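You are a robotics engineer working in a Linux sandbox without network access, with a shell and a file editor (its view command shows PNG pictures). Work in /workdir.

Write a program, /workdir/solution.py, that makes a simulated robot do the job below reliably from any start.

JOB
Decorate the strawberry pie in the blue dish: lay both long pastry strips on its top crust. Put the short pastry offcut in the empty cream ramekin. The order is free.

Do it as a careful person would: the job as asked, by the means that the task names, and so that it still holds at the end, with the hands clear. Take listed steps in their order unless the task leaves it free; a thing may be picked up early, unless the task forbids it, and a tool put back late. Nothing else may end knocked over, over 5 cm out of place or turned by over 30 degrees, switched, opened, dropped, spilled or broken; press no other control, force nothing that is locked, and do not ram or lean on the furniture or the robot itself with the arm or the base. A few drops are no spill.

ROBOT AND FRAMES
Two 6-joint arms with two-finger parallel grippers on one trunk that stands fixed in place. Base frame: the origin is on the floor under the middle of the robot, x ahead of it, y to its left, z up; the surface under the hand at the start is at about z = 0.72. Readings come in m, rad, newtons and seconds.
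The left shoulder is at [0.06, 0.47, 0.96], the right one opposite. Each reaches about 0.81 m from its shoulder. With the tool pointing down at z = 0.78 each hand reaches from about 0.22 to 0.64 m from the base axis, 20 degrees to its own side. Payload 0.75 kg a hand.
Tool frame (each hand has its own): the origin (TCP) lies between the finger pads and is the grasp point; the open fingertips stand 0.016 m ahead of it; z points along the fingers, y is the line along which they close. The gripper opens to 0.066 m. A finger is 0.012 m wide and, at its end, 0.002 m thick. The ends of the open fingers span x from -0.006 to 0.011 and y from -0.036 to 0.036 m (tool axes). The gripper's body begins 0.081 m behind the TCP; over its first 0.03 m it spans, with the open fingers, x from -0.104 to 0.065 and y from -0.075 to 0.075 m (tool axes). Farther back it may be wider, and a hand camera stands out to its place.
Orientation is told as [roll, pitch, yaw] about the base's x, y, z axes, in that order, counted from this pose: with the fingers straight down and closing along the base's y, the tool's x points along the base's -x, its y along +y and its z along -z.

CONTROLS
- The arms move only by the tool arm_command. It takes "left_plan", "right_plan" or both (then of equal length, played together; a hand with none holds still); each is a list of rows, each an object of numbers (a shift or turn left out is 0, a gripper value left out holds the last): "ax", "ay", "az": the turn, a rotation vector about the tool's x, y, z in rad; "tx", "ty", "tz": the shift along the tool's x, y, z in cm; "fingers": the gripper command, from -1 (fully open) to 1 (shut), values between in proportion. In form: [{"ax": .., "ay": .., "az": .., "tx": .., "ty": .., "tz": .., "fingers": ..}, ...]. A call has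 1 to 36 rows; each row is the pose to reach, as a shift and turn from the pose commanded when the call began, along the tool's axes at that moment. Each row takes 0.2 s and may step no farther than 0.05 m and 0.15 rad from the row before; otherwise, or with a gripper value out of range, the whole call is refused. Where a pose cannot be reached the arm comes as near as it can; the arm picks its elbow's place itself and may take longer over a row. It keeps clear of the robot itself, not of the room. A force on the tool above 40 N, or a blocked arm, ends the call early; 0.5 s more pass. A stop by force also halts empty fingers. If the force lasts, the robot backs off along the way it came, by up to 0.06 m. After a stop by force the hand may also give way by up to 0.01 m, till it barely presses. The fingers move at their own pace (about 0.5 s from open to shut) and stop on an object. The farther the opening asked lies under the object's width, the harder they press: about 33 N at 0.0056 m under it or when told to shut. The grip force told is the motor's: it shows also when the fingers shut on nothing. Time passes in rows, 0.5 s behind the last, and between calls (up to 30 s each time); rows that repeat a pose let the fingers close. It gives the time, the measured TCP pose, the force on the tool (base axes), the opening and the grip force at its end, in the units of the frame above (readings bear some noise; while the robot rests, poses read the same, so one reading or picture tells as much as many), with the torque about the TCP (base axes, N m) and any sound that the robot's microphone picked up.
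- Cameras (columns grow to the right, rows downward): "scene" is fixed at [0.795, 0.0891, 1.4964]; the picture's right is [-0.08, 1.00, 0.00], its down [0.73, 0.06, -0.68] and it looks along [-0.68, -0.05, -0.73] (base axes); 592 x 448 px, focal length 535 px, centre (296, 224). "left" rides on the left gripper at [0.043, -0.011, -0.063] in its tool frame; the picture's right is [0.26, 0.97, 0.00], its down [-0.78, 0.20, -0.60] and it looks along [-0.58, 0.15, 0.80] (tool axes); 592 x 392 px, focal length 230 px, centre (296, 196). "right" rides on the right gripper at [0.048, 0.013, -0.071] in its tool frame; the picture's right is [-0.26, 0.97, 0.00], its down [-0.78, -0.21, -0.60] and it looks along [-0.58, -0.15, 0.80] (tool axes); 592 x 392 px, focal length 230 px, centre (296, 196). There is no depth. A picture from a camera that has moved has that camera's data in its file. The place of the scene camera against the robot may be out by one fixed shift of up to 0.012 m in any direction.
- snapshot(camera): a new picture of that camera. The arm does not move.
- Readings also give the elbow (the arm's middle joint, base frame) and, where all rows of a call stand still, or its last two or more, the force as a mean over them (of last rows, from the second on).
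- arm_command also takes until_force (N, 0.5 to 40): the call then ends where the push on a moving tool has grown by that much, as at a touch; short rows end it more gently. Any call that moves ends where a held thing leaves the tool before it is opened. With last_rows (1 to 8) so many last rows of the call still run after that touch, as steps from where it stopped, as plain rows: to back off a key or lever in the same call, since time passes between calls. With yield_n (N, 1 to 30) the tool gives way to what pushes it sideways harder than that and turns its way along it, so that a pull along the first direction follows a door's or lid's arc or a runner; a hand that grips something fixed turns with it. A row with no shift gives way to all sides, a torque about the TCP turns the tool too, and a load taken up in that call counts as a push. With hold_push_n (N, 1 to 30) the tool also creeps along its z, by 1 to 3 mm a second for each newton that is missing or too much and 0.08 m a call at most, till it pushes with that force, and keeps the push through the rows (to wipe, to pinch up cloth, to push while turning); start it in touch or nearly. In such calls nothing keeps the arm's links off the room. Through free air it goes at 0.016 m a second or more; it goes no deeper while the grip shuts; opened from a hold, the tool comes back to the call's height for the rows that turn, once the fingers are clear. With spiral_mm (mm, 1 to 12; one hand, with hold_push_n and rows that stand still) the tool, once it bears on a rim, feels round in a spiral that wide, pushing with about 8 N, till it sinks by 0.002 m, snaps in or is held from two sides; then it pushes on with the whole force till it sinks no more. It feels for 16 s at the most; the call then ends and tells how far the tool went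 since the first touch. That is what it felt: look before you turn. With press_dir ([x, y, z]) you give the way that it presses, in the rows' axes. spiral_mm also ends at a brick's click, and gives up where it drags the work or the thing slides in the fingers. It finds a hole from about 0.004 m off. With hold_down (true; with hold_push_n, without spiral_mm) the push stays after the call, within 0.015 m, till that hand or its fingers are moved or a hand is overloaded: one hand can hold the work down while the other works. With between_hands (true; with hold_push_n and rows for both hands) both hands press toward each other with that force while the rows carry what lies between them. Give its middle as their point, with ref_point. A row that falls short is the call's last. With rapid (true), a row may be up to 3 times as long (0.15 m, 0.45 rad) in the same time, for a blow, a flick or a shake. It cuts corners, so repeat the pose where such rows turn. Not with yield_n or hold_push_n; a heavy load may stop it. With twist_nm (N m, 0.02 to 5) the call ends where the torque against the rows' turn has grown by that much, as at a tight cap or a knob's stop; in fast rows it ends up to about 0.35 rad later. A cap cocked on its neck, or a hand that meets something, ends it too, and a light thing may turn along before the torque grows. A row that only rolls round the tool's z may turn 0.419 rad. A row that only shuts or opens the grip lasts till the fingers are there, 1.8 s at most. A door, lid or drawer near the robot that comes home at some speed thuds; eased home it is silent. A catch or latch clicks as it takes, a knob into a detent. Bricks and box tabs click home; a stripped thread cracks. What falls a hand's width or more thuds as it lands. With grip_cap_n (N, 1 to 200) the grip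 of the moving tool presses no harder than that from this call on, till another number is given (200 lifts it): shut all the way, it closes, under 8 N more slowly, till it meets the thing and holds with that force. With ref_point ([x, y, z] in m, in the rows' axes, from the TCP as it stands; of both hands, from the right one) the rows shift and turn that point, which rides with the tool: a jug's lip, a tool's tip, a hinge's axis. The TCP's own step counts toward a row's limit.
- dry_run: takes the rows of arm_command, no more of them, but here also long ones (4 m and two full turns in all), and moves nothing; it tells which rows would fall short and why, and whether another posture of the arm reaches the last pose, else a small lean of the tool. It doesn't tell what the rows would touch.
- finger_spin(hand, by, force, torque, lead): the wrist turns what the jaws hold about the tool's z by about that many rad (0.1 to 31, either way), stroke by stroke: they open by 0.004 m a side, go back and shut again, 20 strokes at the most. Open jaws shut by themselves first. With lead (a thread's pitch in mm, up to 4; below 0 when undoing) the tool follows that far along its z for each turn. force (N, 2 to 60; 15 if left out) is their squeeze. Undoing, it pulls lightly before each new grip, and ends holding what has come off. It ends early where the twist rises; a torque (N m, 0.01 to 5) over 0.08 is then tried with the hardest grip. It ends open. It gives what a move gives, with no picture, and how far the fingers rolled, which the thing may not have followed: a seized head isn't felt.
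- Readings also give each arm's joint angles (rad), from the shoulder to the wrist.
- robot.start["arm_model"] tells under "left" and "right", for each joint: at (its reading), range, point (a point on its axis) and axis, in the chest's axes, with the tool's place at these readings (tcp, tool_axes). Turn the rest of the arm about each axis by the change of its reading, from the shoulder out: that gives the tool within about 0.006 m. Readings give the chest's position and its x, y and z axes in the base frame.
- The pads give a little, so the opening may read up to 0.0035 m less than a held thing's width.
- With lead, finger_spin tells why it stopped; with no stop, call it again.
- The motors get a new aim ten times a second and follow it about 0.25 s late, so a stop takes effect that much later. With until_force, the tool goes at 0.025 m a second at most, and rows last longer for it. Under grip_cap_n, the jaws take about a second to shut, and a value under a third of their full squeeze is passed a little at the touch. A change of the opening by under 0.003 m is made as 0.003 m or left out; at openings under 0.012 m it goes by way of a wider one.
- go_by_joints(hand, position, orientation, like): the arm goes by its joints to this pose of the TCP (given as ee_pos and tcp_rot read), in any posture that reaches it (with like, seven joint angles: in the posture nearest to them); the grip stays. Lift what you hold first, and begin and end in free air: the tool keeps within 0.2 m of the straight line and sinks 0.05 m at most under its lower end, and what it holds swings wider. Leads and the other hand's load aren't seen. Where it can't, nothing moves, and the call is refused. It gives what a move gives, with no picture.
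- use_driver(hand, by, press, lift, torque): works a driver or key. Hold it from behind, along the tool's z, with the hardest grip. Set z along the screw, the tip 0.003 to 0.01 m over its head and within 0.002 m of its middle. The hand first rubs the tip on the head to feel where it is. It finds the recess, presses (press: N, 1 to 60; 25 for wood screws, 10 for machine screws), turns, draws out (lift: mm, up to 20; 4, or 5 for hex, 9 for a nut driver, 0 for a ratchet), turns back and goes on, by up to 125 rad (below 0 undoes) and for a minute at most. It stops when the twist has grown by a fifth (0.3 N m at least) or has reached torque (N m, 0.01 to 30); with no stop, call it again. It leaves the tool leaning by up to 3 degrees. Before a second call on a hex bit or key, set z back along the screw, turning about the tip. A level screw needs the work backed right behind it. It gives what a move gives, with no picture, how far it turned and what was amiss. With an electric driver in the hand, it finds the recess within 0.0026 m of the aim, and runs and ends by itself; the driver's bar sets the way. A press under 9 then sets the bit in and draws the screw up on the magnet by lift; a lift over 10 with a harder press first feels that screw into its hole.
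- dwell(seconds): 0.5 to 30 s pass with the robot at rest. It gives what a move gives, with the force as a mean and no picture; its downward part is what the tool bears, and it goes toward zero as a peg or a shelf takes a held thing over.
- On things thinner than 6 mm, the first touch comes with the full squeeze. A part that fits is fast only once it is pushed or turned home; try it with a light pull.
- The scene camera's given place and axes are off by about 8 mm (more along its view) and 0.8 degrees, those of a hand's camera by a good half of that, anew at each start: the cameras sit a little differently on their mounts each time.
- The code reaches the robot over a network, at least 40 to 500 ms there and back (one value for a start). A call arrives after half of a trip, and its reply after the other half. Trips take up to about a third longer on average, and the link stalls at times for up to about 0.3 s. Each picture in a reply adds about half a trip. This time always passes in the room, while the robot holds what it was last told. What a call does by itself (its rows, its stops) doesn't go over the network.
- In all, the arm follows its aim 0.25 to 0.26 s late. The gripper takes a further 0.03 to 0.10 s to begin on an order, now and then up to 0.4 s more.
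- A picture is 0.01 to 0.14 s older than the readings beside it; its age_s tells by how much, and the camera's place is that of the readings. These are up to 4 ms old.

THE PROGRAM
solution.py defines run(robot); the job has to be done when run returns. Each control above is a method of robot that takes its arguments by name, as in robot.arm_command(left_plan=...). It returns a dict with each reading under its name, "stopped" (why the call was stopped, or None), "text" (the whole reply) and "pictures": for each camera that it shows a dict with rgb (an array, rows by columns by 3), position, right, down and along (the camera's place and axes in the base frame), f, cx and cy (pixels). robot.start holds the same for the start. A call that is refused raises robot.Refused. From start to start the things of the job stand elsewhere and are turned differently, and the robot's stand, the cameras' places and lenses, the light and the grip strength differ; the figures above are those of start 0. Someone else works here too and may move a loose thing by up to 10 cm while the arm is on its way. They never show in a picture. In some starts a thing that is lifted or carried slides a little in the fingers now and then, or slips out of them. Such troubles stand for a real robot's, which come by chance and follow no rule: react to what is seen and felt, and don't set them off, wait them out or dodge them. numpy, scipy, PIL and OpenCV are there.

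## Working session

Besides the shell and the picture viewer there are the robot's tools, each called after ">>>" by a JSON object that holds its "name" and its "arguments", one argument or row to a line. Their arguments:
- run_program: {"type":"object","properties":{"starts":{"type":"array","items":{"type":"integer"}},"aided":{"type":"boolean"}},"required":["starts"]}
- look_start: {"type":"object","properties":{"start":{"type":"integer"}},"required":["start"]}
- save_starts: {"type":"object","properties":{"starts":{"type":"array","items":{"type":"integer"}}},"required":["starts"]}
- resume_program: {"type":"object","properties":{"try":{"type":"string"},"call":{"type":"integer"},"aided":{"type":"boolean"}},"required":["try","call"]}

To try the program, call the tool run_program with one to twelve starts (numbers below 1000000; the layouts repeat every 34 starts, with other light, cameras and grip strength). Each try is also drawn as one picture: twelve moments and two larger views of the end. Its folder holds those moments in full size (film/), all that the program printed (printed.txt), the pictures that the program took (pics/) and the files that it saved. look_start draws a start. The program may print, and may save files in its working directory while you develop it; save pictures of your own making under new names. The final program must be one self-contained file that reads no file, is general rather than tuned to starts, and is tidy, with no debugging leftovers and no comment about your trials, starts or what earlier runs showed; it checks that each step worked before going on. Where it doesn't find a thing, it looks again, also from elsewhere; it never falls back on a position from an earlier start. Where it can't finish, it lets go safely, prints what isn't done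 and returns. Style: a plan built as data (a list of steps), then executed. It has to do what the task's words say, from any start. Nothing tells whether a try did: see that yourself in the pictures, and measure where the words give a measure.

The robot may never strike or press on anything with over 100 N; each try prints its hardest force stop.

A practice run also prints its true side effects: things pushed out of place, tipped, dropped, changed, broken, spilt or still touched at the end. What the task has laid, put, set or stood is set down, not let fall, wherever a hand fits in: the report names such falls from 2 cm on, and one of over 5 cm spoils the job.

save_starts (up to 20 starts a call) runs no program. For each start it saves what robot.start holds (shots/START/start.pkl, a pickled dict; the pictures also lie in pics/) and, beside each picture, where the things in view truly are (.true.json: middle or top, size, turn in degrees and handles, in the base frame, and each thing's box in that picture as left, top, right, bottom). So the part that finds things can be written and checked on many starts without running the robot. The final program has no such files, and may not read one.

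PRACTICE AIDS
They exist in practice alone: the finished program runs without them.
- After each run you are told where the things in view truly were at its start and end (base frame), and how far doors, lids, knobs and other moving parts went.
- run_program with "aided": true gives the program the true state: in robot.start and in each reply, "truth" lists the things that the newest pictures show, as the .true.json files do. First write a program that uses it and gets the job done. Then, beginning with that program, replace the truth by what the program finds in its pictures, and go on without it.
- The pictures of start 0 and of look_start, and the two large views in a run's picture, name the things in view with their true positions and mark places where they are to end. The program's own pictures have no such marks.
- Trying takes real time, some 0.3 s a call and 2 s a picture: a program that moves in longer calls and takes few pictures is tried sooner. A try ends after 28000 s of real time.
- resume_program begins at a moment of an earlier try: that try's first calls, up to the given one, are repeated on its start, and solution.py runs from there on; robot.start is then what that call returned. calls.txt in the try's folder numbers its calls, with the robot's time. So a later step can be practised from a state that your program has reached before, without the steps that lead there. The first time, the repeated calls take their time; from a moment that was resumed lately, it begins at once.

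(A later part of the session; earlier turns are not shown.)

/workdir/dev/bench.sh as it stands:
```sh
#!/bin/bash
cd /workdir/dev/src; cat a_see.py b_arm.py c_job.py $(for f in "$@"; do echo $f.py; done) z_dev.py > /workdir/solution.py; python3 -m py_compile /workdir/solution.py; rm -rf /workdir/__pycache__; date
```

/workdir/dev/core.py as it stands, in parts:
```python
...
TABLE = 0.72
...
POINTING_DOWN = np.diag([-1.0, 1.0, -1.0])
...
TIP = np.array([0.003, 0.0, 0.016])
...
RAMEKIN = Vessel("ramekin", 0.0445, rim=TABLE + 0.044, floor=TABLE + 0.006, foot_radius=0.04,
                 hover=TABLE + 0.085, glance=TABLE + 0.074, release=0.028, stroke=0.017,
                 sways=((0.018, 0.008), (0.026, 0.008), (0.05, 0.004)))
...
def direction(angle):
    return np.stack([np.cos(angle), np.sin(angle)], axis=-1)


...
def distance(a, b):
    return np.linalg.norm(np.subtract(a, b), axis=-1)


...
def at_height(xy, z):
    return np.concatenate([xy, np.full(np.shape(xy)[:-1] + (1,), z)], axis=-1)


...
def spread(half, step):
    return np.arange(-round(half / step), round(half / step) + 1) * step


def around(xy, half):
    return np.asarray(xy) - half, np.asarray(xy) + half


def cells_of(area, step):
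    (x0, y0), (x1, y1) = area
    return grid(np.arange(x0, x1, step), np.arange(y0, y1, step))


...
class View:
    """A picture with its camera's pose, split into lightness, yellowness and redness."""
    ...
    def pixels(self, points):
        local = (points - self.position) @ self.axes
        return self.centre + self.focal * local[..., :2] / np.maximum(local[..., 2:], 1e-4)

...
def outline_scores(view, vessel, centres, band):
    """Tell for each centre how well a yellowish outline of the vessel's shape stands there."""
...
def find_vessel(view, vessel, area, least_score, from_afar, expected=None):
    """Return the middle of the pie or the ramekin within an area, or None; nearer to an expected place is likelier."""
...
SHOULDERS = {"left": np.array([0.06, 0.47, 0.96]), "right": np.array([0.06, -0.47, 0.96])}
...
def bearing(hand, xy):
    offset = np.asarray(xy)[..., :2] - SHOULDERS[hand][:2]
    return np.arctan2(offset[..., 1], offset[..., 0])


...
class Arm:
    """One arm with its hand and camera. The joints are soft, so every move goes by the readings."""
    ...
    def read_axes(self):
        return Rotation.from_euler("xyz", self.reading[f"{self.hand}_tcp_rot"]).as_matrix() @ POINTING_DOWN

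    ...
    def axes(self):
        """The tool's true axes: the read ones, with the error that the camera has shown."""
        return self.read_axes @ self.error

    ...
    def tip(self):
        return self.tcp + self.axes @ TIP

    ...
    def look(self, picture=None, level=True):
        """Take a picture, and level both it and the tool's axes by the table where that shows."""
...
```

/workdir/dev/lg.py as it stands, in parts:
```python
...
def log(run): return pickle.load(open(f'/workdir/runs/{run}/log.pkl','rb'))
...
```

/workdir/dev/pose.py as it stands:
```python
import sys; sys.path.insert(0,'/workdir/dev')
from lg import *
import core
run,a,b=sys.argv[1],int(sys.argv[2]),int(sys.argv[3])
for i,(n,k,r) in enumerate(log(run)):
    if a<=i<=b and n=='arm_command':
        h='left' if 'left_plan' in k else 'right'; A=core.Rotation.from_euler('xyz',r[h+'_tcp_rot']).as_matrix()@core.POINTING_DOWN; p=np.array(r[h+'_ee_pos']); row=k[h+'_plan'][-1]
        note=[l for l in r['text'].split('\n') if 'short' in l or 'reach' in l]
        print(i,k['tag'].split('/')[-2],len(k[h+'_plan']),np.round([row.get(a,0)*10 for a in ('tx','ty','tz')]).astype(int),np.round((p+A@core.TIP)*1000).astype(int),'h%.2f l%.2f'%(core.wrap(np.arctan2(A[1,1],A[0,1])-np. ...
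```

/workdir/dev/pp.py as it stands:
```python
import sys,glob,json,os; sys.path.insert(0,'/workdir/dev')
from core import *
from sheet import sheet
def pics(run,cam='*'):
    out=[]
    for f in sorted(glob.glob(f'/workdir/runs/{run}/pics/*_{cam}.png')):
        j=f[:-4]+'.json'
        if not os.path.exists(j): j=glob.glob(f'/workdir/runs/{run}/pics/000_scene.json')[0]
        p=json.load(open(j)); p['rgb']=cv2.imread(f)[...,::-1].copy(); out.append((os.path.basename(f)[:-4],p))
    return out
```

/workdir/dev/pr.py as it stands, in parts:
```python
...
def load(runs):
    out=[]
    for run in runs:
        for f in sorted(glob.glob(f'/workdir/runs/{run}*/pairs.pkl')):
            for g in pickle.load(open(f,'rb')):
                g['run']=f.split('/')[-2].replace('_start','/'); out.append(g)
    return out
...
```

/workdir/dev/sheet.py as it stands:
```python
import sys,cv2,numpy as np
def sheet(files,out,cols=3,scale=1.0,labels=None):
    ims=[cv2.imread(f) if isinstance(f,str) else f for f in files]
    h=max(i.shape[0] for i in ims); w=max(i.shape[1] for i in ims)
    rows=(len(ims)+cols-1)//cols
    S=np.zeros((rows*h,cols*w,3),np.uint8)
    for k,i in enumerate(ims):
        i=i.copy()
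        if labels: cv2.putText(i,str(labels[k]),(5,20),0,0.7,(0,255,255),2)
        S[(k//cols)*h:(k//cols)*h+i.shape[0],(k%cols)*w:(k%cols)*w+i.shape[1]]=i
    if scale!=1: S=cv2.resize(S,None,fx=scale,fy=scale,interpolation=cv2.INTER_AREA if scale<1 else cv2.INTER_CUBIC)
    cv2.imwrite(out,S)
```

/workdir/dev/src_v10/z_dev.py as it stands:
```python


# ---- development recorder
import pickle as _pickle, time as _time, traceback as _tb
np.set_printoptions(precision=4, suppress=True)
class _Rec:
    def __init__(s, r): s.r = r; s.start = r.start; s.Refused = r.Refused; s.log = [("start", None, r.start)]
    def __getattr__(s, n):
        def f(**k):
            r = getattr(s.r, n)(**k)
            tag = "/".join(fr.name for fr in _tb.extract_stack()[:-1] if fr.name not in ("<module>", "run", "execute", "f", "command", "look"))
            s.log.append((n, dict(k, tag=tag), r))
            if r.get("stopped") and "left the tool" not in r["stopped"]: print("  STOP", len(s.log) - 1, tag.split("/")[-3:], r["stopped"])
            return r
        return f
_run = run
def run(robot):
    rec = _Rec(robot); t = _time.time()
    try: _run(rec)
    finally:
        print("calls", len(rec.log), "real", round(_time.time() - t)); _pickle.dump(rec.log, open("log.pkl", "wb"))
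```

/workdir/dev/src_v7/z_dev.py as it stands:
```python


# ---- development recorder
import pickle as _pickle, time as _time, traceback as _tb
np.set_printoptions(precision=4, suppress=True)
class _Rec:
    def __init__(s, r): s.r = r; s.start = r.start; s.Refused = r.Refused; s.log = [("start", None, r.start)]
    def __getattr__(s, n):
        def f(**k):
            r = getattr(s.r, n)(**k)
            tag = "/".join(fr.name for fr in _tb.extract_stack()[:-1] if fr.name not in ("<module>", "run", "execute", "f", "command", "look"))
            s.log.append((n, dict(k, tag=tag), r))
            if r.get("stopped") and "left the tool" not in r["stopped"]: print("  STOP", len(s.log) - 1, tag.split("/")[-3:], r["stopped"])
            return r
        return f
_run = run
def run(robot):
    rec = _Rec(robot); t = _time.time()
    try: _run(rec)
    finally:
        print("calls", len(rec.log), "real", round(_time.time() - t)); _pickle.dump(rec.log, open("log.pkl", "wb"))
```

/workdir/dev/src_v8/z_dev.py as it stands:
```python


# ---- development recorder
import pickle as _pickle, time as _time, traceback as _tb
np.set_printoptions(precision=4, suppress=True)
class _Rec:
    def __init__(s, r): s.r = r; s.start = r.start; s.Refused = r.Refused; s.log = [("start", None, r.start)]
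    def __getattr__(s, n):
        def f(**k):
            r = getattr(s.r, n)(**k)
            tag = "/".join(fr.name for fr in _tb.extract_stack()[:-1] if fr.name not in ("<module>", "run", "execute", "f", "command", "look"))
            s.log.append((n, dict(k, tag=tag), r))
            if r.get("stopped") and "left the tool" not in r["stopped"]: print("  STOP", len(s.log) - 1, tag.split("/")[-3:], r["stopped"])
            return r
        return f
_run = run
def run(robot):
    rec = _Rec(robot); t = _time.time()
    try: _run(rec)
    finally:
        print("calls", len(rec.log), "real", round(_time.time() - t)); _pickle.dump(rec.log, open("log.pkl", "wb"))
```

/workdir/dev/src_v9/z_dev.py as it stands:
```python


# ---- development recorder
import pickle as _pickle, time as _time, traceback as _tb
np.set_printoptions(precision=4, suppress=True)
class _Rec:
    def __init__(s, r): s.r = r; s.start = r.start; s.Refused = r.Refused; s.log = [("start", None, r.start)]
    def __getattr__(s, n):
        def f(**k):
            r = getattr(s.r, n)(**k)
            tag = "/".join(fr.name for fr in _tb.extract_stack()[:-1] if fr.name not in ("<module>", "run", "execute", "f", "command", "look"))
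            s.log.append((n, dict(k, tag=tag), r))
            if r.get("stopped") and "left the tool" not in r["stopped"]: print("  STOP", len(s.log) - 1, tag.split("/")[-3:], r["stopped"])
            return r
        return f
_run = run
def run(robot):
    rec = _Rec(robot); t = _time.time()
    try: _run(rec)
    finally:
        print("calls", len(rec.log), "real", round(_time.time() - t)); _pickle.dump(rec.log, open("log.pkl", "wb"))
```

View /workdir/dev/view/a.png

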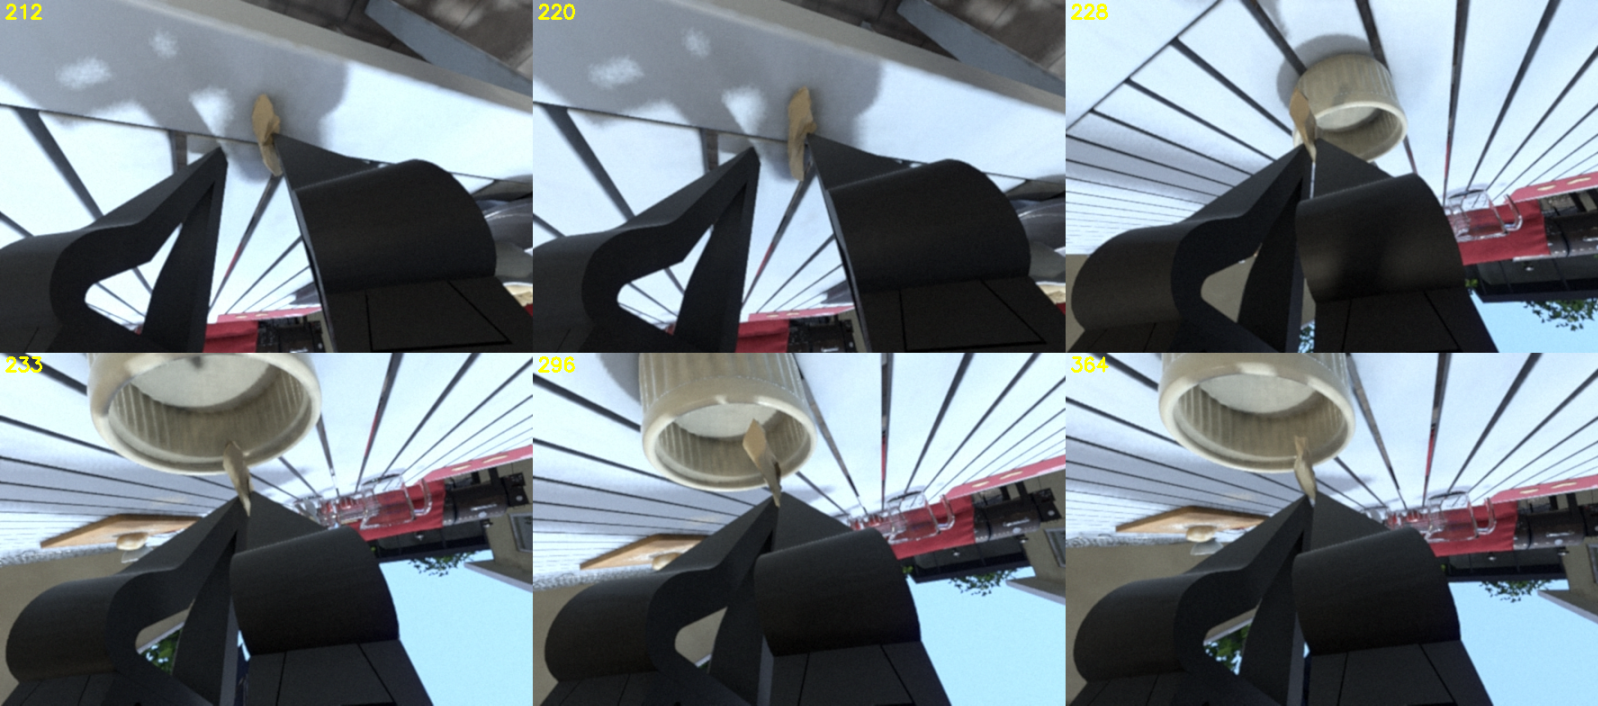

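```bash
cd /workdir && cat dev/rk.py; cat dev/src/probe.py; ls dev dev/src; ls runs | grep -E "start(4|6|13|17|18|38|40|47|51|52|72|74|106|108|115|119|120|140|142|149|153|154|174|208|210|217|221|222|242|244)$" | tail -50 | tr '\n' ' '
```

```text
import sys; sys.path.insert(0,'/workdir/dev')
from lg import *
for run in sys.argv[1:]:
    print(run); last=None; li=0
    for i,(n,k,r) in enumerate(log(run)):
        for t in r.get('truth',[]):
            if t['name']=='ramekin':
                c=np.array(t['centre'][:2])
                if last is None or np.linalg.norm(c-last)>0.003: print('  ',li,'-',i,short(k) if k else '',c); last=c
                li=i


# ---- development probes
def _state(arm, r=None):
    r = r or arm.robot.snapshot(camera=arm.hand)
    T = [t for t in r.get("truth", []) if t["name"] in ("pastry strip", "pastry offcut")]
    if not T: return "?"
    t = max(T, key=lambda t: t["top_z"] - 0.3 * max(distance(t["centre"][:2], arm.tip[:2]) - 0.03, 0)); c = np.array(t["corners"])
    d = distance(t["centre"][:2], arm.tip[:2])
    if d > 0.11: return "gone"
    held = t["top_z"] > arm.tip[2] - 0.012
    return ("H" if held else "f") + f"{distance(c[:, None], c).max()*1000:.0f}" + ("" if held or t["centre"][2] < 0.76 else f"^{t['top_z']*1000-775:.0f}")
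def _wrap(cls, name, after=None, before=None):
    f = getattr(cls, name)
    def g(*a, **k):
        if before: before(*a)
        r = f(*a, **k)
        if after: after(r, *a)
        return r
    g.__name__ = name; setattr(cls, name, g)
_say = lambda *a: print(*a, end=" ")
_AIDED = lambda arm: "truth" in arm.robot.start
def _before(job, arm, p):
    if "vary" in globals(): vary(job, arm, p)
_wrap(Job, "straddle", lambda r, job, arm, p: _say(f"{p.kind[0]}{p.xy[0]*100:.0f}{arm.hand[0].upper()}" + (f" l{np.degrees(arm.stance.lean):.0f}" if abs(arm.stance.lean - 0.03) > 0.03 else "") + (f" @{r[1]*1000:.0f}" if abs(r[1]) > 0.006 else "") + f" {r[2]*1000:.1f}"), _before)
_wrap(Arm, "squeeze", lambda r, arm, w: _say(f">{w*1000:.1f}" + ("" if r else "!")))
_wrap(Job, "set_down", before=lambda job, arm, xy, st, v: _say(">" + v.name[0], _state(arm) if _AIDED(arm) else ""))
_wrap(Job, "lay_in_goal", lambda r, job, arm, p: print("ok"))
_wrap(Arm, "wipe", lambda r, arm, *a: _say("w"))
_checks = []
_paf = pastry_at_fingers
def pastry_at_fingers(arm):
    n = len(arm.robot.log); s = _paf(arm); R = [r for name, k, r in arm.robot.log[n:] if name == "snapshot"]
    st = _state(arm, R[-1]) if _AIDED(arm) else ""
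    view = arm.look(R[-1]["pictures"][arm.hand], level=False)
    zone = beyond_fingers(view, arm.tcp, arm.axes, arm.opening); hit = s
    s = count_changes(view, View(R[0]["pictures"][arm.hand]), zone) if len(R) > 1 else (read_pixels(view.yellow, zone) > arm.load.piece.yellow - 0.08).sum()
    _checks.append(dict(rgbs=[r["pictures"][arm.hand]["rgb"] for r in R], zone=beyond_fingers(view, arm.tcp, arm.axes, arm.opening), state=st, score=s, ref=arm.load.piece.yellow))
    _pickle.dump(_checks, open("checks.pkl", "wb")); _say(f"{st}:{s:.0f}")
    return hit
dev:
bench.sh
bp.py
build.sh
ck.py
ck2.py
ck3.py
ck4.py
cling.py
cling2.py
col.py
core.py
crops.py
ed.py
ends.py
gaps.pkl
gaps.py
gaps2.py
hold.py
lg.py
lib0.py
lowers.py
lowers2.py
mine.py
out.py
ov.py
pin.py
plans.py
pose.py
pp.py
pr.py
ram.pkl
ram.py
reach.pkl
reach.py
rel.py
res.sh
rk.py
sheet.py
slat.py
sp.py
src
src_v0
src_v1
src_v10
src_v2
src_v3
src_v4
src_v5
src_v6
src_v7
src_v8
src_v9
t1.py
t2.py
t3.py
t4.py
t5.py
t6.py
t_bare.py
t_cling.py
t_ctr.py
t_dbg.py
t_diff.py
t_extra.py
t_feat.py
t_gap.py
t_plan.py
t_ram.py
t_rel.py
t_see.py
t_seq.py
t_shape.py
t_shape2.py
t_stuck.py
t_touch.py
tab.py
tb.py
tipcal.py
tipfit.py
tz.py
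util.py
v.sh
ves.py
ves2.py
view
xd.py
xh.py
xl.py
xs.py
xt.py
xv.py
xw.py

dev/src:
a_see.py
b_arm.py
bench.py
bn.py
c_job.py
m.py
probe.py
v1.py
v2.py
v3.py
v4.py
v5.py
v6.py
v7.py
v8.py
w1.py
w10.py
w11.py
w12.py
w13.py
w14.py
w15.py
w16.py
w2.py
w3.py
w4.py
w5.py
w6.py
w7.py
w8.py
w9.py
x1.py
x1a.py
x2.py
x2a.py
x3.py
x3a.py
x4.py
y1.py
y2.py
y3.py
y4.py
z1.py
z_dev.py
063_start47 063_start51 063_start52 063_start6 063_start72 063_start74 064_start13 064_start4 064_start6 065_start38 065_start40 065_start47 065_start51 066_start38 066_start47 066_start51 066_start52 066_start74 067_start106 067_start108 067_start115 067_start119 067_start120 067_start140 067_start142 067_start149 067_start153 067_start154 068_start149 069_start208 069_start210 070_start115 070_start120 070_start153 070_start174 070_start208 070_start210 071_start106 071_start119 071_start140 071_start149 071_start153 071_start210 072_start119 073_start119 074_start217 074_start221 074_start222 086_start242 086_start244 
```

```bash
cd /workdir && cat > dev/far.py <<'E'
import sys,glob; sys.path.insert(0,'/workdir/dev')
from lg import *
import core
from core import *
class R: pass
data=[]
for d in sorted(glob.glob('/workdir/runs/0[6-8]*_start*')):
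    run=d.split('/')[-1]
    if int(run[:3])<66: continue
    try: L=log(run)
    except Exception: continue
    if 'truth' not in L[0][2] or 'pictures' not in L[0][2] or len(L[0][2]['pictures'])<3: continue
    if int(run.split('start')[1])%34 not in (4,6,13,17,18) and int(run[:3])<86: continue
    r=R(); r.start=L[0][2]; arms={h:Arm(r,h) for h in SHOULDERS}
    for i,(n,k,rep) in enumerate(L[1:],1):
        if 'left_ee_pos' in rep and n!='snapshot':
            for a in arms.values(): a.reading=rep
        if n=='snapshot' and k['camera']!='scene':
            a=arms[k['camera']]; tag=k['tag']
            T=[t for t in rep.get('truth',[]) if t['name']=='ramekin']
            if 'line_up' in tag and T and distance(T[0]['centre'][:2],a.tip[:2])<0.12:
                low=a.tip[2]<RAMEKIN.rim+0.025
                v=a.look(rep['pictures'][k['camera']],level=not low)
                data.append(dict(run=run,i=i,hand=a.hand,pic=rep['pictures'][k['camera']],pos=v.position,axes=v.axes,tip=a.tip,tool=a.axes,true=np.array(T[0]['centre'][:2]),tag=tag.split('/')[-2],low=low))
            elif 'hover' in tag or 'lay_on_table/snap' in tag or 'survey' in tag: a.look(rep['pictures'][k['camera']])
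pickle.dump(data,open('/workdir/dev/far.pkl','wb')); print(len(data))
E
time python3 dev/far.py; cat > dev/far2.py <<'E'
import sys,glob; sys.path.insert(0,'/workdir/dev')
from lg import *
from core import *
D=pickle.load(open('/workdir/dev/far.pkl','rb'))
def view(d):
    v=View(d['pic']); v.position=d['pos'].copy(); v.axes=d['axes']; return v
if __name__=='__main__':
  for d in D:
    v=view(d); xy=find_vessel(v,RAMEKIN,around(d['true'],0.07),0.45,False,d['true'])
    o=direction(bearing(d['hand'],d['true'])); lean=np.arccos(-d['tool'][2,2])
    if xy is None: print(d['run'],d['i'],'none'); continue
    print(d['run'],d['i'],d['tag'][:6],'R%.0f'%(1000*distance(d['true'],SHOULDERS[d['hand']][:2])),'l%.0f'%np.degrees(lean),'z%.0f'%(1000*(d['tip'][2]-TABLE)),'err %.0f %.0f'%(1000*(xy-d['true'])@o,1000*np.cross(np.r_[o,0],np.r_[xy-d['true'],0])[2]),'tip %.0f'%(1000*(d['tip'][:2]-d['true'])@o))
E
python3 dev/far2.py | awk '{l=substr($5,2)+0; if (l>15) print}' | tail -70
```

```text
156
070_start174 173 lay_in R668 l31 z59 err 5 -8 tip 12
070_start174 194 let_go R665 l29 z67 err 3 -8 tip 13
070_start208 187 lay_in R654 l23 z107 err 4 -7 tip -23
070_start208 190 lay_in R654 l26 z55 err 3 -8 tip 11
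070_start208 209 let_go R651 l27 z74 err 3 -8 tip 11
070_start208 211 let_go R651 l26 z57 err 4 -9 tip 9
070_start210 222 lay_in R697 l41 z91 err 6 13 tip 13
070_start210 224 lay_in R697 l40 z59 err 8 13 tip 15
070_start210 247 let_go R688 l40 z76 err 7 12 tip 25
070_start210 251 let_go R688 l37 z62 err 7 12 tip 17
071_start106 174 lay_in R668 l26 z93 err 4 -9 tip -18
071_start106 176 lay_in R668 l29 z58 err 6 -9 tip 3
071_start106 198 let_go R663 l30 z66 err 5 -8 tip 10
071_start140 228 lay_in R669 l26 z88 err 4 -10 tip -22
071_start140 230 lay_in R669 l29 z60 err 4 -10 tip 5
071_start140 252 let_go R661 l27 z66 err 3 -9 tip 8
071_start149 286 lay_in R672 l30 z91 err 8 -7 tip 6
071_start149 288 lay_in R717 l29 z58 err 1 -10 tip -36
071_start149 290 lay_in R727 l41 z57 err -3 -8 tip -10
071_start149 292 lay_in R727 l44 z58 err -9 -6 tip -1
071_start153 350 lay_in R660 l27 z96 err 4 4 tip -3
071_start153 353 lay_in R660 l26 z54 err 5 4 tip 3
071_start153 376 work_f R653 l26 z77 err 4 3 tip 12
071_start153 380 work_f R653 l24 z58 err 3 3 tip 2
071_start153 408 work_f R636 l24 z66 err 4 3 tip 18
071_start153 411 work_f R636 l20 z58 err 4 3 tip 3
071_start153 437 work_f R643 l20 z73 err 2 3 tip -3
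071_start153 439 work_f R643 l22 z60 err 4 2 tip 4
071_start153 465 work_f R637 l22 z68 err 4 4 tip 8
071_start153 468 work_f R637 l20 z61 err 4 3 tip 6
071_start153 496 let_go R634 l20 z74 err 2 4 tip 7
071_start153 499 let_go R634 l20 z54 err 3 2 tip 1
071_start153 569 lay_in R623 l21 z88 err 4 -1 tip 13
071_start153 571 lay_in R623 l18 z59 err 5 1 tip 5
071_start153 592 let_go R621 l18 z72 err 5 1 tip 5
071_start153 594 let_go R621 l17 z60 err 5 2 tip 4
071_start210 227 lay_in R697 l39 z94 err 7 13 tip 5
071_start210 229 lay_in R697 l37 z58 err 8 12 tip 6
071_start210 252 let_go R687 l37 z71 err 7 11 tip 17
071_start210 255 let_go R687 l34 z62 err 7 10 tip 7
074_start217 279 lay_in R672 l30 z89 err 7 -7 tip 3
074_start217 281 lay_in R672 l30 z58 err 6 -6 tip 10
074_start217 305 work_f R668 l28 z67 err 8 -6 tip 8
074_start217 324 work_f R668 l28 z67 err 8 -6 tip 8
074_start217 359 work_f R633 l27 z68 err 9 -4 tip 43
074_start217 362 work_f R633 l20 z60 err 6 -3 tip 9
074_start217 396 let_go R639 l19 z65 err 5 -3 tip -3
074_start217 399 let_go R639 l23 z62 err 7 -4 tip 7
074_start221 238 lay_in R628 l19 z99 err 2 2 tip -1
074_start221 241 lay_in R628 l19 z58 err 3 2 tip 5
074_start221 260 let_go R627 l18 z73 err 2 1 tip 3
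074_start221 262 let_go R627 l18 z61 err 3 2 tip 3
074_start222 270 lay_in R673 l34 z93 err 2 -2 tip 5
074_start222 272 lay_in R673 l31 z56 err 3 -2 tip 3
074_start222 296 let_go R669 l31 z80 err 2 -3 tip 10
074_start222 300 let_go R669 l29 z56 err 3 -3 tip 2
086_start238 35 lay_in R284 l16 z99 err 1 4 tip -16
086_start242 249 lay_in R669 l25 z93 err 5 -11 tip -20
086_start242 251 lay_in R669 l29 z58 err 6 -10 tip 4
086_start242 280 let_go R658 l29 z67 err 4 -8 tip 15
086_start242 283 let_go R658 l26 z63 err 4 -9 tip 4
086_start244 233 lay_in R697 l36 z91 err 6 11 tip -5
086_start244 235 lay_in R697 l37 z58 err 9 11 tip 7
086_start244 264 let_go R683 l37 z74 err 7 11 tip 22
086_start244 269 let_go R683 l33 z62 err 6 10 tip 10
086_start245 27 lay_in R303 l19 z93 err -3 -0 tip -12
086_start245 29 lay_in R303 l18 z62 err -2 2 tip -3
086_start245 55 let_go R303 l18 z73 err -2 1 tip -2
086_start245 58 let_go R303 l18 z59 err -3 0 tip 2
086_start246 230 lay_in R365 l22 z94 err -1 -1 tip -17
real	0m59.109s
user	1m44.801s
sys	0m2.784s
```

```bash
cd /workdir && cp solution.py dev/final_087.py && dev/bench.sh probe
```

```text
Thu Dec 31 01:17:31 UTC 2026
```

>>> {"name": "run_program", "arguments": {
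  "starts": [251],
  "aided": true
}}

```text
start 251: the program ran to its end; ended at 390 s after 306 calls; force stops 0; side effects: none; picture: runs/088_start251/film.png
truly, at the start (base frame, m): pastry offcut middle [0.671, 0.077, 0.722]; ramekin middle [0.647, -0.142, 0.743], turned -91.0 degrees; pastry strip middle [0.581, 0.126, 0.722]; strawberry pie middle [0.378, 0.36, 0.753]; pastry strip middle [0.646, 0.201, 0.722]; pie dish middle [0.38, 0.358, 0.751], turned 45.0 degrees; baking sheet middle [0.396, 0.368, 0.729], turned 45.0 degrees
truly, at the end (base frame, m): pastry offcut middle [0.626, -0.164, 0.732]; ramekin middle [0.622, -0.164, 0.743], turned -101.0 degrees; pastry strip middle [0.363, 0.329, 0.783]; strawberry pie middle [0.378, 0.36, 0.753]; pastry strip middle [0.41, 0.377, 0.779]; pie dish middle [0.38, 0.358, 0.751], turned 45.0 degrees; baking sheet middle [0.396, 0.368, 0.729], turned 45.0 degrees
s64L l24 16.9 >11.0! >9.0 >p H41 f59^9:0 ok
s57L l18 13.2 >8.6! >7.6 >p H27 f46^15:0 ok
o66L l42 14.4 >5.5! >t gone f44:0 Setback: the offcut is not where it was.
o53L l16 7.4 >3.9! >3.0! >t H44 f37:0 o44R l26 19.3 >5.7 >r H53 f54:0 ok
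calls 307 real 526
```

```bash
cd /workdir && cat dev/res.sh; grep -n "snapshot" runs/087_start251/calls.txt | sed -n '20,45p' | tr '\n' ';'; python3 dev/rk.py 088_start251
```

```text
#!/bin/bash
for d in /workdir/runs/$1_start*; do grep -E "##|Error|Traceback" $d/printed.txt | sed "s/^## /${d##*start} /" ; done | sort -k2,2 -k4,5
102:102 130.2 s snapshot;105:105 135.1 s snapshot;107:107 137.2 s snapshot;109:109 139.1 s snapshot;127:127 155.3 s snapshot;134:134 168.9 s snapshot;135:135 169.2 s snapshot;150:150 193.6 s snapshot;152:152 195.3 s snapshot;166:166 220.6 s snapshot;168:168 222.4 s snapshot;170:170 224.2 s snapshot;176:176 229.2 s snapshot;183:183 236.3 s snapshot;190:190 243.2 s snapshot;197:197 251.5 s snapshot;198:198 251.9 s snapshot;203:203 257.7 s snapshot;211:211 268.5 s snapshot;217:217 275.7 s snapshot;231:231 296.3 s snapshot;233:233 297.9 s snapshot;238:238 306.4 s snapshot;242:242 313.7 s snapshot;244:244 315.6 s snapshot;247:247 318.2 s snapshot;088_start251
   0 - 0  [ 0.647 -0.142]
   279 - 280 sway/play [ 0.641 -0.144]
   281 - 282 move/play [ 0.635 -0.148]
   295 - 296 move/play [ 0.622 -0.164]
```

```bash
cd /workdir && python3 dev/pose.py 088_start251 255 306 j; python3 - <<'E'
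import sys; sys.path.insert(0,'/workdir/dev')
from lg import *
for i,(n,k,r) in enumerate(log('088_start251')):
    if 255<=i: 
        if n=='snapshot': print(i,k['tag'].split('/')[-4:])
E
```

```text
255 lower 1 [1 0 2] [428  63 730] h0.81 l0.50 R547 [-18 -21  16] [ 0.97  1.01  1.08 -0.    0.55  0.18] 
256 straddle 1 [-2  0 -4] [428  64 730] h0.81 l0.51 R547 [-10 -11   9] [ 0.97  1.01  1.08 -0.    0.55  0.18] 
258 squeeze 1 [0 0 0] [428  64 730] h0.81 l0.51 R547 [-10 -11   8] [ 0.97  1.01  1.08 -0.    0.55  0.18] 
259 squeeze 1 [0 0 0] [428  64 730] h0.81 l0.51 R547 [ -9 -10   7] [ 0.97  1.01  1.08 -0.    0.55  0.18] 
260 squeeze 1 [0 0 0] [432  61 729] h0.81 l0.51 R548 [ -9 -12   7] [0.96 1.01 1.08 0.   0.55 0.17] 
261 squeeze 1 [0 0 0] [432  61 729] h0.81 l0.51 R548 [ -8 -12   7] [0.96 1.01 1.08 0.   0.55 0.17] 
262 squeeze 1 [0 0 0] [432  62 729] h0.81 l0.51 R548 [ -8 -10   8] [0.96 1.01 1.08 0.   0.55 0.17] 
263 swing 11 [ -53 -274  -96] [ 633 -134  811] h0.54 l0.51 R564 [-20 -11   3] [ 0.5   0.93  0.95  0.14  0.76 -0.09] 
266 move 2 [  3 -22  35] [ 656 -142  777] h0.54 l0.55 R571 [-23 -12   5] [ 0.48  1.03  0.87  0.12  0.7  -0.12] 
269 lower 1 [ 4  0 10] [ 659 -141  768] h0.54 l0.55 R573 [-25 -12   5] [ 0.48  1.06  0.85  0.12  0.68 -0.12] 
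270 lower 1 [5 1 9] [ 662 -140  762] h0.54 l0.57 R574 [-4 -2  5] [ 0.48  1.08  0.85  0.12  0.65 -0.13] 
271 lower 1 [8 1 7] [ 660 -140  753] h0.54 l0.57 R572 [6 2 5] [ 0.48  1.08  0.87  0.13  0.62 -0.13] 
272 lower 1 [7 1 8] [ 659 -139  744] h0.54 l0.58 R571 [6 3 5] [ 0.48  1.1   0.88  0.13  0.6  -0.13] 
273 lower 1 [3 0 4] [ 658 -139  738] h0.54 l0.58 R570 [5 2 4] [ 0.48  1.1   0.88  0.13  0.59 -0.13] 
274 lower 1 [1 0 2] [ 658 -139  738] h0.54 l0.58 R570 [2 0 7] [ 0.48  1.11  0.88  0.13  0.59 -0.14] 
275 lower 1 [1 0 2] [ 659 -138  738] h0.55 l0.58 R571 [7 3 7] [ 0.48  1.11  0.88  0.13  0.58 -0.14] 
276 lower 1 [1 0 2] [ 659 -138  738] h0.54 l0.58 R571 [-24 -14  11] [ 0.48  1.11  0.88  0.13  0.58 -0.14] 
277 set_opening 2 [0 0 0] [ 661 -137  741] h0.54 l0.59 R572 [-20 -10  11] [ 0.48  1.11  0.87  0.13  0.59 -0.13] 
278 set_opening 2 [0 0 0] [ 661 -137  741] h0.54 l0.59 R572 [-18 -11  10] [ 0.48  1.11  0.87  0.13  0.59 -0.13] 
279 lift_clear 1 [-2  0 -1] [ 661 -137  741] h0.54 l0.59 R572 [9 4 8] [ 0.48  1.11  0.87  0.13  0.59 -0.13] 
280 sway 21 [-3  0 -4] [ 659 -137  740] h0.55 l0.58 R571 [5 2 5] [ 0.48  1.11  0.87  0.13  0.59 -0.14] 
281 lift_clear 1 [-7  0 -6] [ 659 -137  740] h0.55 l0.58 R571 [18 10  0] [ 0.48  1.11  0.87  0.13  0.59 -0.13] 
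282 move 2 [ -5  -1 -11] [ 652 -140  739] h0.54 l0.54 R571 [-3 -2 -3] [ 0.48  1.1   0.87  0.12  0.64 -0.12] 
283 move 2 [-11  -1  -9] [ 651 -141  739] h0.54 l0.53 R571 [ 4  2 -7] [ 0.48  1.1   0.87  0.12  0.65 -0.12] 
284 move 2 [-11  -1  -8] [ 658 -140  751] h0.54 l0.56 R572 [13  7 -8] [ 0.48  1.09  0.86  0.13  0.64 -0.13] 
285 sway 21 [-3  0 -4] [ 661 -142  758] h0.54 l0.57 R572 [13  5 -8] [ 0.48  1.08  0.86  0.12  0.65 -0.13] 
286 lift_clear 2 [-10   0  -9] [ 664 -140  770] h0.54 l0.58 R572 [ 6  3 -7] [ 0.48  1.06  0.86  0.12  0.65 -0.12] 
287 move 1 [ 0  4 -7] [ 660 -138  780] h0.54 l0.58 R571 [26 13 -8] [ 0.48  1.03  0.87  0.1   0.66 -0.1 ] 
288 sway 21 [-3  0 -4] [ 658 -140  782] h0.54 l0.56 R571 [15  7 -8] [ 0.48  1.03  0.88  0.12  0.68 -0.12] 
289 move 1 [ -7   1 -11] [ 657 -138  793] h0.54 l0.56 R571 [ 4  1 -8] [ 0.49  1.01  0.88  0.1   0.7  -0.1 ] 
290 move 7 [-14   5  10] [ 673 -115  825] h1.07 l0.91 R571 [-24  -7   4] [ 0.37  1.04  0.87  0.94  0.69 -1.29] 
291 move 2 [27  2 15] [ 669 -117  796] h1.08 l0.89 R572 [-23  -7   6] [ 0.37  1.09  0.86  0.95  0.7  -1.3 ] 
292 set_opening 2 [0 0 0] [ 669 -117  795] h1.07 l0.89 R573 [-11  -4   4] [ 0.37  1.09  0.86  0.94  0.7  -1.29] 
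294 set_opening 2 [0 0 0] [ 669 -118  796] h1.08 l0.89 R573 [-26  -8   5] [ 0.36  1.09  0.85  0.94  0.7  -1.29] 
296 move 5 [ 11   3 -16] [ 656 -143  782] h0.54 l0.55 R570 [-17 -10  -1] [ 0.48  1.02  0.88  0.11  0.7  -0.11] 
297 move 1 [-9  2 -9] [ 657 -140  791] h0.54 l0.55 R573 [-14  -8  -2] [ 0.48  1.02  0.85  0.1   0.73 -0.1 ] 
299 move 2 [34 -9 -7] [ 632 -163  768] h0.54 l0.44 R562 [24 13 -8] [ 0.47  0.99  0.96  0.12  0.76 -0.13] 
300 move 1 [ -3  -1 -10] [ 631 -164  778] h0.54 l0.44 R560 [24 13 -8] [ 0.47  0.96  0.97  0.11  0.78 -0.13] 
303 move 6 [-174  -24  -26] [ 439  382 1001] h0.01 l0.01 R470 [-15   2  -6] [0.22 0.12 1.56 0.01 1.47 0.23] 
304 move 4 [ -7   5 -93] [ 602 -181  868] h0.53 l0.44 R537 [17  8 -5] [ 0.46  0.7   1.16  0.1   0.85 -0.11] 
305 move 11 [  89  251 -150] [348 -48 980] h-0.00 l0.09 R549 [-6 -9 -8] [ 0.99  0.5   1.07 -0.04  1.5   0.99] 
257 ['_run_module_as_main', '_run_code', 'pinch', 'look_at_scene']
264 ['_run_code', 'carry_to_goal', 'carry', 'look_at_scene']
265 ['_run_code', 'g', 'lay_in_goal', 'line_up']
267 ['_run_code', 'g', 'lay_in_goal', 'line_up']
268 ['lay_in_goal', 'g', '<lambda>', '_state']
293 ['work_free', 'is_empty', 'pastry_at_fingers', 'pastry_at_fingers']
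295 ['work_free', 'is_empty', 'pastry_at_fingers', 'pastry_at_fingers']
298 ['g', 'set_down', 'let_go', 'line_up']
301 ['g', 'set_down', 'let_go', 'line_up']
302 ['lay_in_goal', 'g', 'set_down', 'let_go']
306 ['_run_module_as_main', '_run_code', 'survey', 'look_at_scene']
```

```bash
cd /workdir && cat > dev/far3.py <<'E'
import sys,glob; sys.path.insert(0,'/workdir/dev')
from far2 import *
import core
from multiprocessing import Pool
def touch(run,i,hand):
    L=log(run); z=None
    for n,k,r in L[1:i]:
        if n=='arm_command' and k['tag'].split('/')[-2]=='straddle' and hand+'_plan' in k:
            A=Rotation.from_euler('xyz',r[hand+'_tcp_rot']).as_matrix()@POINTING_DOWN
            z=(np.array(r[hand+'_ee_pos'])+A@TIP)[2]-TABLE
    return z
def free(v,xy,band=0.003):
    p=v.position.copy(); out=[]
    cs=cells_of(around(xy,0.03),0.0015).reshape(-1,2)
    for dz in spread(0.021,0.003):
        v.position=p-[0,0,dz]; s=outline_scores(v,RAMEKIN,cs,band); out.append(np.c_[cs,np.full(len(cs),dz),s])
    v.position=p; out=np.vstack(out); top=out[out[:,3]>out[:,3].max()-0.03]
    return top[:,:3].mean(0),out[:,3].max()
def one(d):
    v=view(d); xy=find_vessel(v,RAMEKIN,around(d['true'],0.07),0.45,False,d['true'])
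    if xy is None: return None
    o=direction(bearing(d['hand'],d['true'])); lean=np.arccos(-d['tool'][2,2]); f,s=free(v,xy)
    z=touch(d['run'],d['i'],d['hand'])
    return (d['run'],d['i'],distance(d['true'],SHOULDERS[d['hand']][:2]),np.degrees(lean),d['tip'][2]-TABLE,(xy-d['true'])@o,(f[:2]-d['true'])@o,f[2],z,s)
if __name__=='__main__':
    with Pool(6) as p: R=[r for r in p.map(one,D) if r]
    pickle.dump(R,open('/workdir/dev/far3.pkl','wb'))
    last=None
    for r in R:
        if r[0]!=last: print('\n'+r[0],'R%.0f l%.0f touch %.0f |'%(r[2]*1e3,r[3],r[8]*1e3),end=' '); last=r[0]; n=0
        n+=1
        if n<5: print('z%.0f e%.0f>%.0f dz%.0f;'%(r[4]*1e3,r[5]*1e3,r[6]*1e3,r[7]*1e3),end=' ')
E
nproc; python3 dev/far.py && OMP_NUM_THREADS=1 python3 dev/far3.py
```

```text
2
160

066_start38 R679 l16 touch 4 | z86 e8>2 dz8; z89 e2>-2 dz3; z55 e6>-3 dz5; z76 e4>-2 dz4; 
066_start47 R672 l23 touch 8 | z77 e4>-2 dz6; z54 e8>-0 dz7; 
066_start52 R673 l27 touch 3 | z79 e3>-1 dz2; z49 e2>-2 dz2; z67 e2>-1 dz2; z54 e2>-3 dz2; 
067_start106 R668 l23 touch 2 | z86 e3>-3 dz6; z56 e7>-1 dz4; z66 e3>-1 dz3; z61 e3>-2 dz3; 
067_start108 R737 l41 touch -1 | z76 e14>2 dz6; 
067_start119 R628 l18 touch 2 | z84 e0>-2 dz2; z56 e0>-2 dz4; z73 e3>-2 dz4; z61 e2>-1 dz3; 
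067_start120 R673 l29 touch 2 | z82 e1>-3 dz2; z59 e2>-3 dz3; z75 e1>-1 dz2; z62 e1>-3 dz3; 
067_start140 R669 l26 touch 5 | z81 e6>-0 dz5; z57 e4>0 dz3; z66 e3>-2 dz4; z62 e4>-2 dz4; 
067_start142 R697 l35 touch 1 | z83 e7>-1 dz5; z58 e10>2 dz3; z76 e9>3 dz4; z62 e9>2 dz4; 
067_start154 R673 l27 touch 5 | z81 e2>-2 dz3; z60 e2>-2 dz2; z68 e2>-1 dz2; 
068_start149 R672 l25 touch 8 | z74 e-9>-4 dz8; z59 e9>-1 dz9; z62 e11>0 dz7; 
070_start115 R672 l34 touch 11 | z86 e10>-2 dz8; z59 e12>-3 dz9; z67 e12>-1 dz8; 
070_start120 R673 l32 touch 2 | z92 e2>-2 dz2; z55 e4>-2 dz2; z74 e2>-1 dz2; z61 e2>-2 dz2; 
070_start174 R668 l25 touch 5 | z92 e6>0 dz5; z59 e5>1 dz3; z67 e3>-2 dz2; 
070_start208 R654 l23 touch 5 | z107 e4>1 dz2; z55 e3>-1 dz3; z74 e3>-2 dz4; z57 e4>-1 dz4; 
070_start210 R697 l41 touch -4 | z91 e6>0 dz4; z59 e8>1 dz3; z76 e7>2 dz4; z62 e7>2 dz3; 
071_start106 R668 l26 touch 2 | z93 e4>-1 dz4; z58 e6>-0 dz4; z66 e5>-0 dz3; 
071_start140 R669 l26 touch 5 | z88 e4>-2 dz5; z60 e4>-1 dz4; z66 e3>-2 dz4; 
071_start149 R672 l30 touch 8 | z91 e8>-2 dz9; z58 e1>-4 dz7; z57 e-3>2 dz12; z58 e-9>-1 dz9; 
071_start153 R660 l27 touch 1 | z96 e4>1 dz2; z54 e5>1 dz3; z77 e4>-0 dz3; z58 e3>-1 dz4; 
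071_start210 R697 l39 touch -4 | z94 e7>1 dz3; z58 e8>1 dz3; z71 e7>2 dz4; z62 e7>2 dz3; 
074_start217 R672 l30 touch 10 | z89 e7>-2 dz8; z58 e6>-2 dz8; z67 e8>-0 dz8; z67 e8>-2 dz8; 
074_start221 R628 l19 touch 3 | z99 e2>-1 dz3; z58 e3>-0 dz3; z73 e2>-1 dz3; z61 e3>-1 dz3; 
074_start222 R673 l34 touch 3 | z93 e2>-1 dz1; z56 e3>-1 dz1; z80 e2>-1 dz2; z56 e3>-1 dz2; 
086_start236 R315 l5 touch -3 | z98 e2>2 dz3; z59 e2>2 dz0; z73 e2>1 dz2; z59 e1>2 dz0; 
086_start237 R383 l2 touch 0 | z85 e-1>-1 dz3; z60 e-0>-1 dz2; z67 e-2>-2 dz2; 
086_start238 R284 l16 touch 3 | z99 e1>1 dz2; z59 e1>2 dz3; z73 e4>5 dz0; z57 e4>4 dz2; 
086_start239 R333 l2 touch 3 | z86 e0>-1 dz4; z58 e-1>-1 dz3; z72 e-0>-2 dz4; z59 e-1>-1 dz3; 
086_start240 R327 l2 touch 3 | z94 e-1>1 dz-3; z83 e-1>-4 dz7; z60 e-1>-3 dz4; z73 e-1>-3 dz5; 
086_start241 R402 l2 touch 2 | z84 e-2>-3 dz3; z57 e-2>-3 dz3; z71 e-2>-4 dz4; z59 e-1>-3 dz3; 
086_start242 R669 l25 touch 1 | z93 e5>-1 dz5; z58 e6>-1 dz4; z67 e4>-2 dz4; z63 e4>-2 dz4; 
086_start243 R440 l2 touch -4 | z79 e1>-1 dz-2; z59 e-2>-1 dz-1; z73 e-3>-1 dz-1; z57 e-2>-2 dz-1; 
086_start244 R697 l36 touch 3 | z91 e6>3 dz2; z58 e9>2 dz3; z74 e7>1 dz4; z62 e6>1 dz3; 
086_start245 R303 l19 touch -0 | z93 e-3>-2 dz-1; z62 e-2>-2 dz1; z73 e-2>-1 dz1; z59 e-3>-2 dz2; 
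086_start246 R365 l22 touch 0 | z94 e-1>1 dz5; z55 e1>1 dz-1; z74 e0>1 dz1; z61 e2>2 dz2; 
086_start247 R340 l3 touch -1 | z83 e-2>-1 dz1; z59 e1>0 dz-0; z73 e0>-0 dz-0; z59 e-1>-0 dz-0; 
088_start251 R672 l26 touch 10 | z91 e6>-4 dz8; z57 e-4>2 dz6; z71 e8>-0 dz7; z58 e6>-0 dz7; 
```

```bash
cd /workdir && cat > dev/far4.py <<'E'
import sys; sys.path.insert(0,'/workdir/dev')
from lg import *
from pp import pics as fpics
from core import *
from far3 import free
class R: pass
r=R(); r.start=log('088_start251')[0][2]; a=Arm(r,'right'); print(a.mount)
v0=View(r.start['pictures']['right']); C=a.read_axes.T@v0.axes; off=a.read_axes.T@(v0.position-a.tcp)
P=dict(fpics('087_start251')); ims=[]; out=[]
for n in ('194_right','197_right','228_right','233_right','296_right','364_right'):
    v=View(P[n]); A=v.axes@C.T; tcp=v.position-A@off
    a.reading={'right_ee_pos':tcp,'right_tcp_rot':Rotation.from_matrix(A@POINTING_DOWN).as_euler('xyz')}
    v=a.look(P[n],level=a.tip[2]>RAMEKIN.rim+0.025)
    if n<'2': continue
    xy=find_vessel(v,RAMEKIN,around([.7,-.1],.14),.45,False,[.7,-.1]); f,s=free(v,xy)
    print(n,'tip',a.tip,'lean',np.degrees(np.arccos(-a.axes[2,2])).round(),xy,outline_scores(v,RAMEKIN,xy[None],.005),f,s)
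    out.append(dict(run='087_start251',i=n,hand='right',pic=P[n],pos=v.position.copy(),axes=v.axes,tip=a.tip,tool=a.axes,true=np.array([.7,-.099]),tag='lay_in',low=False))
    im=v.rgb[...,::-1].copy(); N=direction(np.linspace(0,2*np.pi,48))
    for c,dz,col in ((xy,0,(0,0,255)),(f[:2],f[2],(0,255,0))):
        for rad,z in ((RAMEKIN.radius,RAMEKIN.rim),(RAMEKIN.foot_radius,TABLE)):
            cv2.polylines(im,[v.pixels(at_height(c+rad*N,z+dz)).astype(np.int32)],False,col,1)
    ims.append(im)
sheet(ims,'/workdir/dev/view/a.png',2,1.2,['']*4); pickle.dump(out,open('/workdir/dev/far4.pkl','wb'))
E
python3 dev/far4.py
```

```text
[-0.0004  0.0084  0.0001]
228_right tip [ 0.658  -0.1468  0.8077] lean 31.0 [ 0.707  -0.1009] [0.6266] [ 0.6991 -0.1072  0.0092] 0.6580968330888187
233_right tip [ 0.7073 -0.1004  0.8044] lean 51.0 [ 0.7352 -0.1058] [0.5043] [ 0.7074 -0.1088  0.009 ] 0.5939231514930724
296_right tip [ 0.6828 -0.0967  0.8088] lean 46.0 [ 0.7261 -0.1107] [0.5355] [ 0.7074 -0.1087  0.009 ] 0.6020813948967878
364_right tip [ 0.6876 -0.0904  0.8103] lean 49.0 [ 0.7268 -0.1055] [0.5844] [ 0.7016 -0.1081  0.009 ] 0.6330032587051391
```

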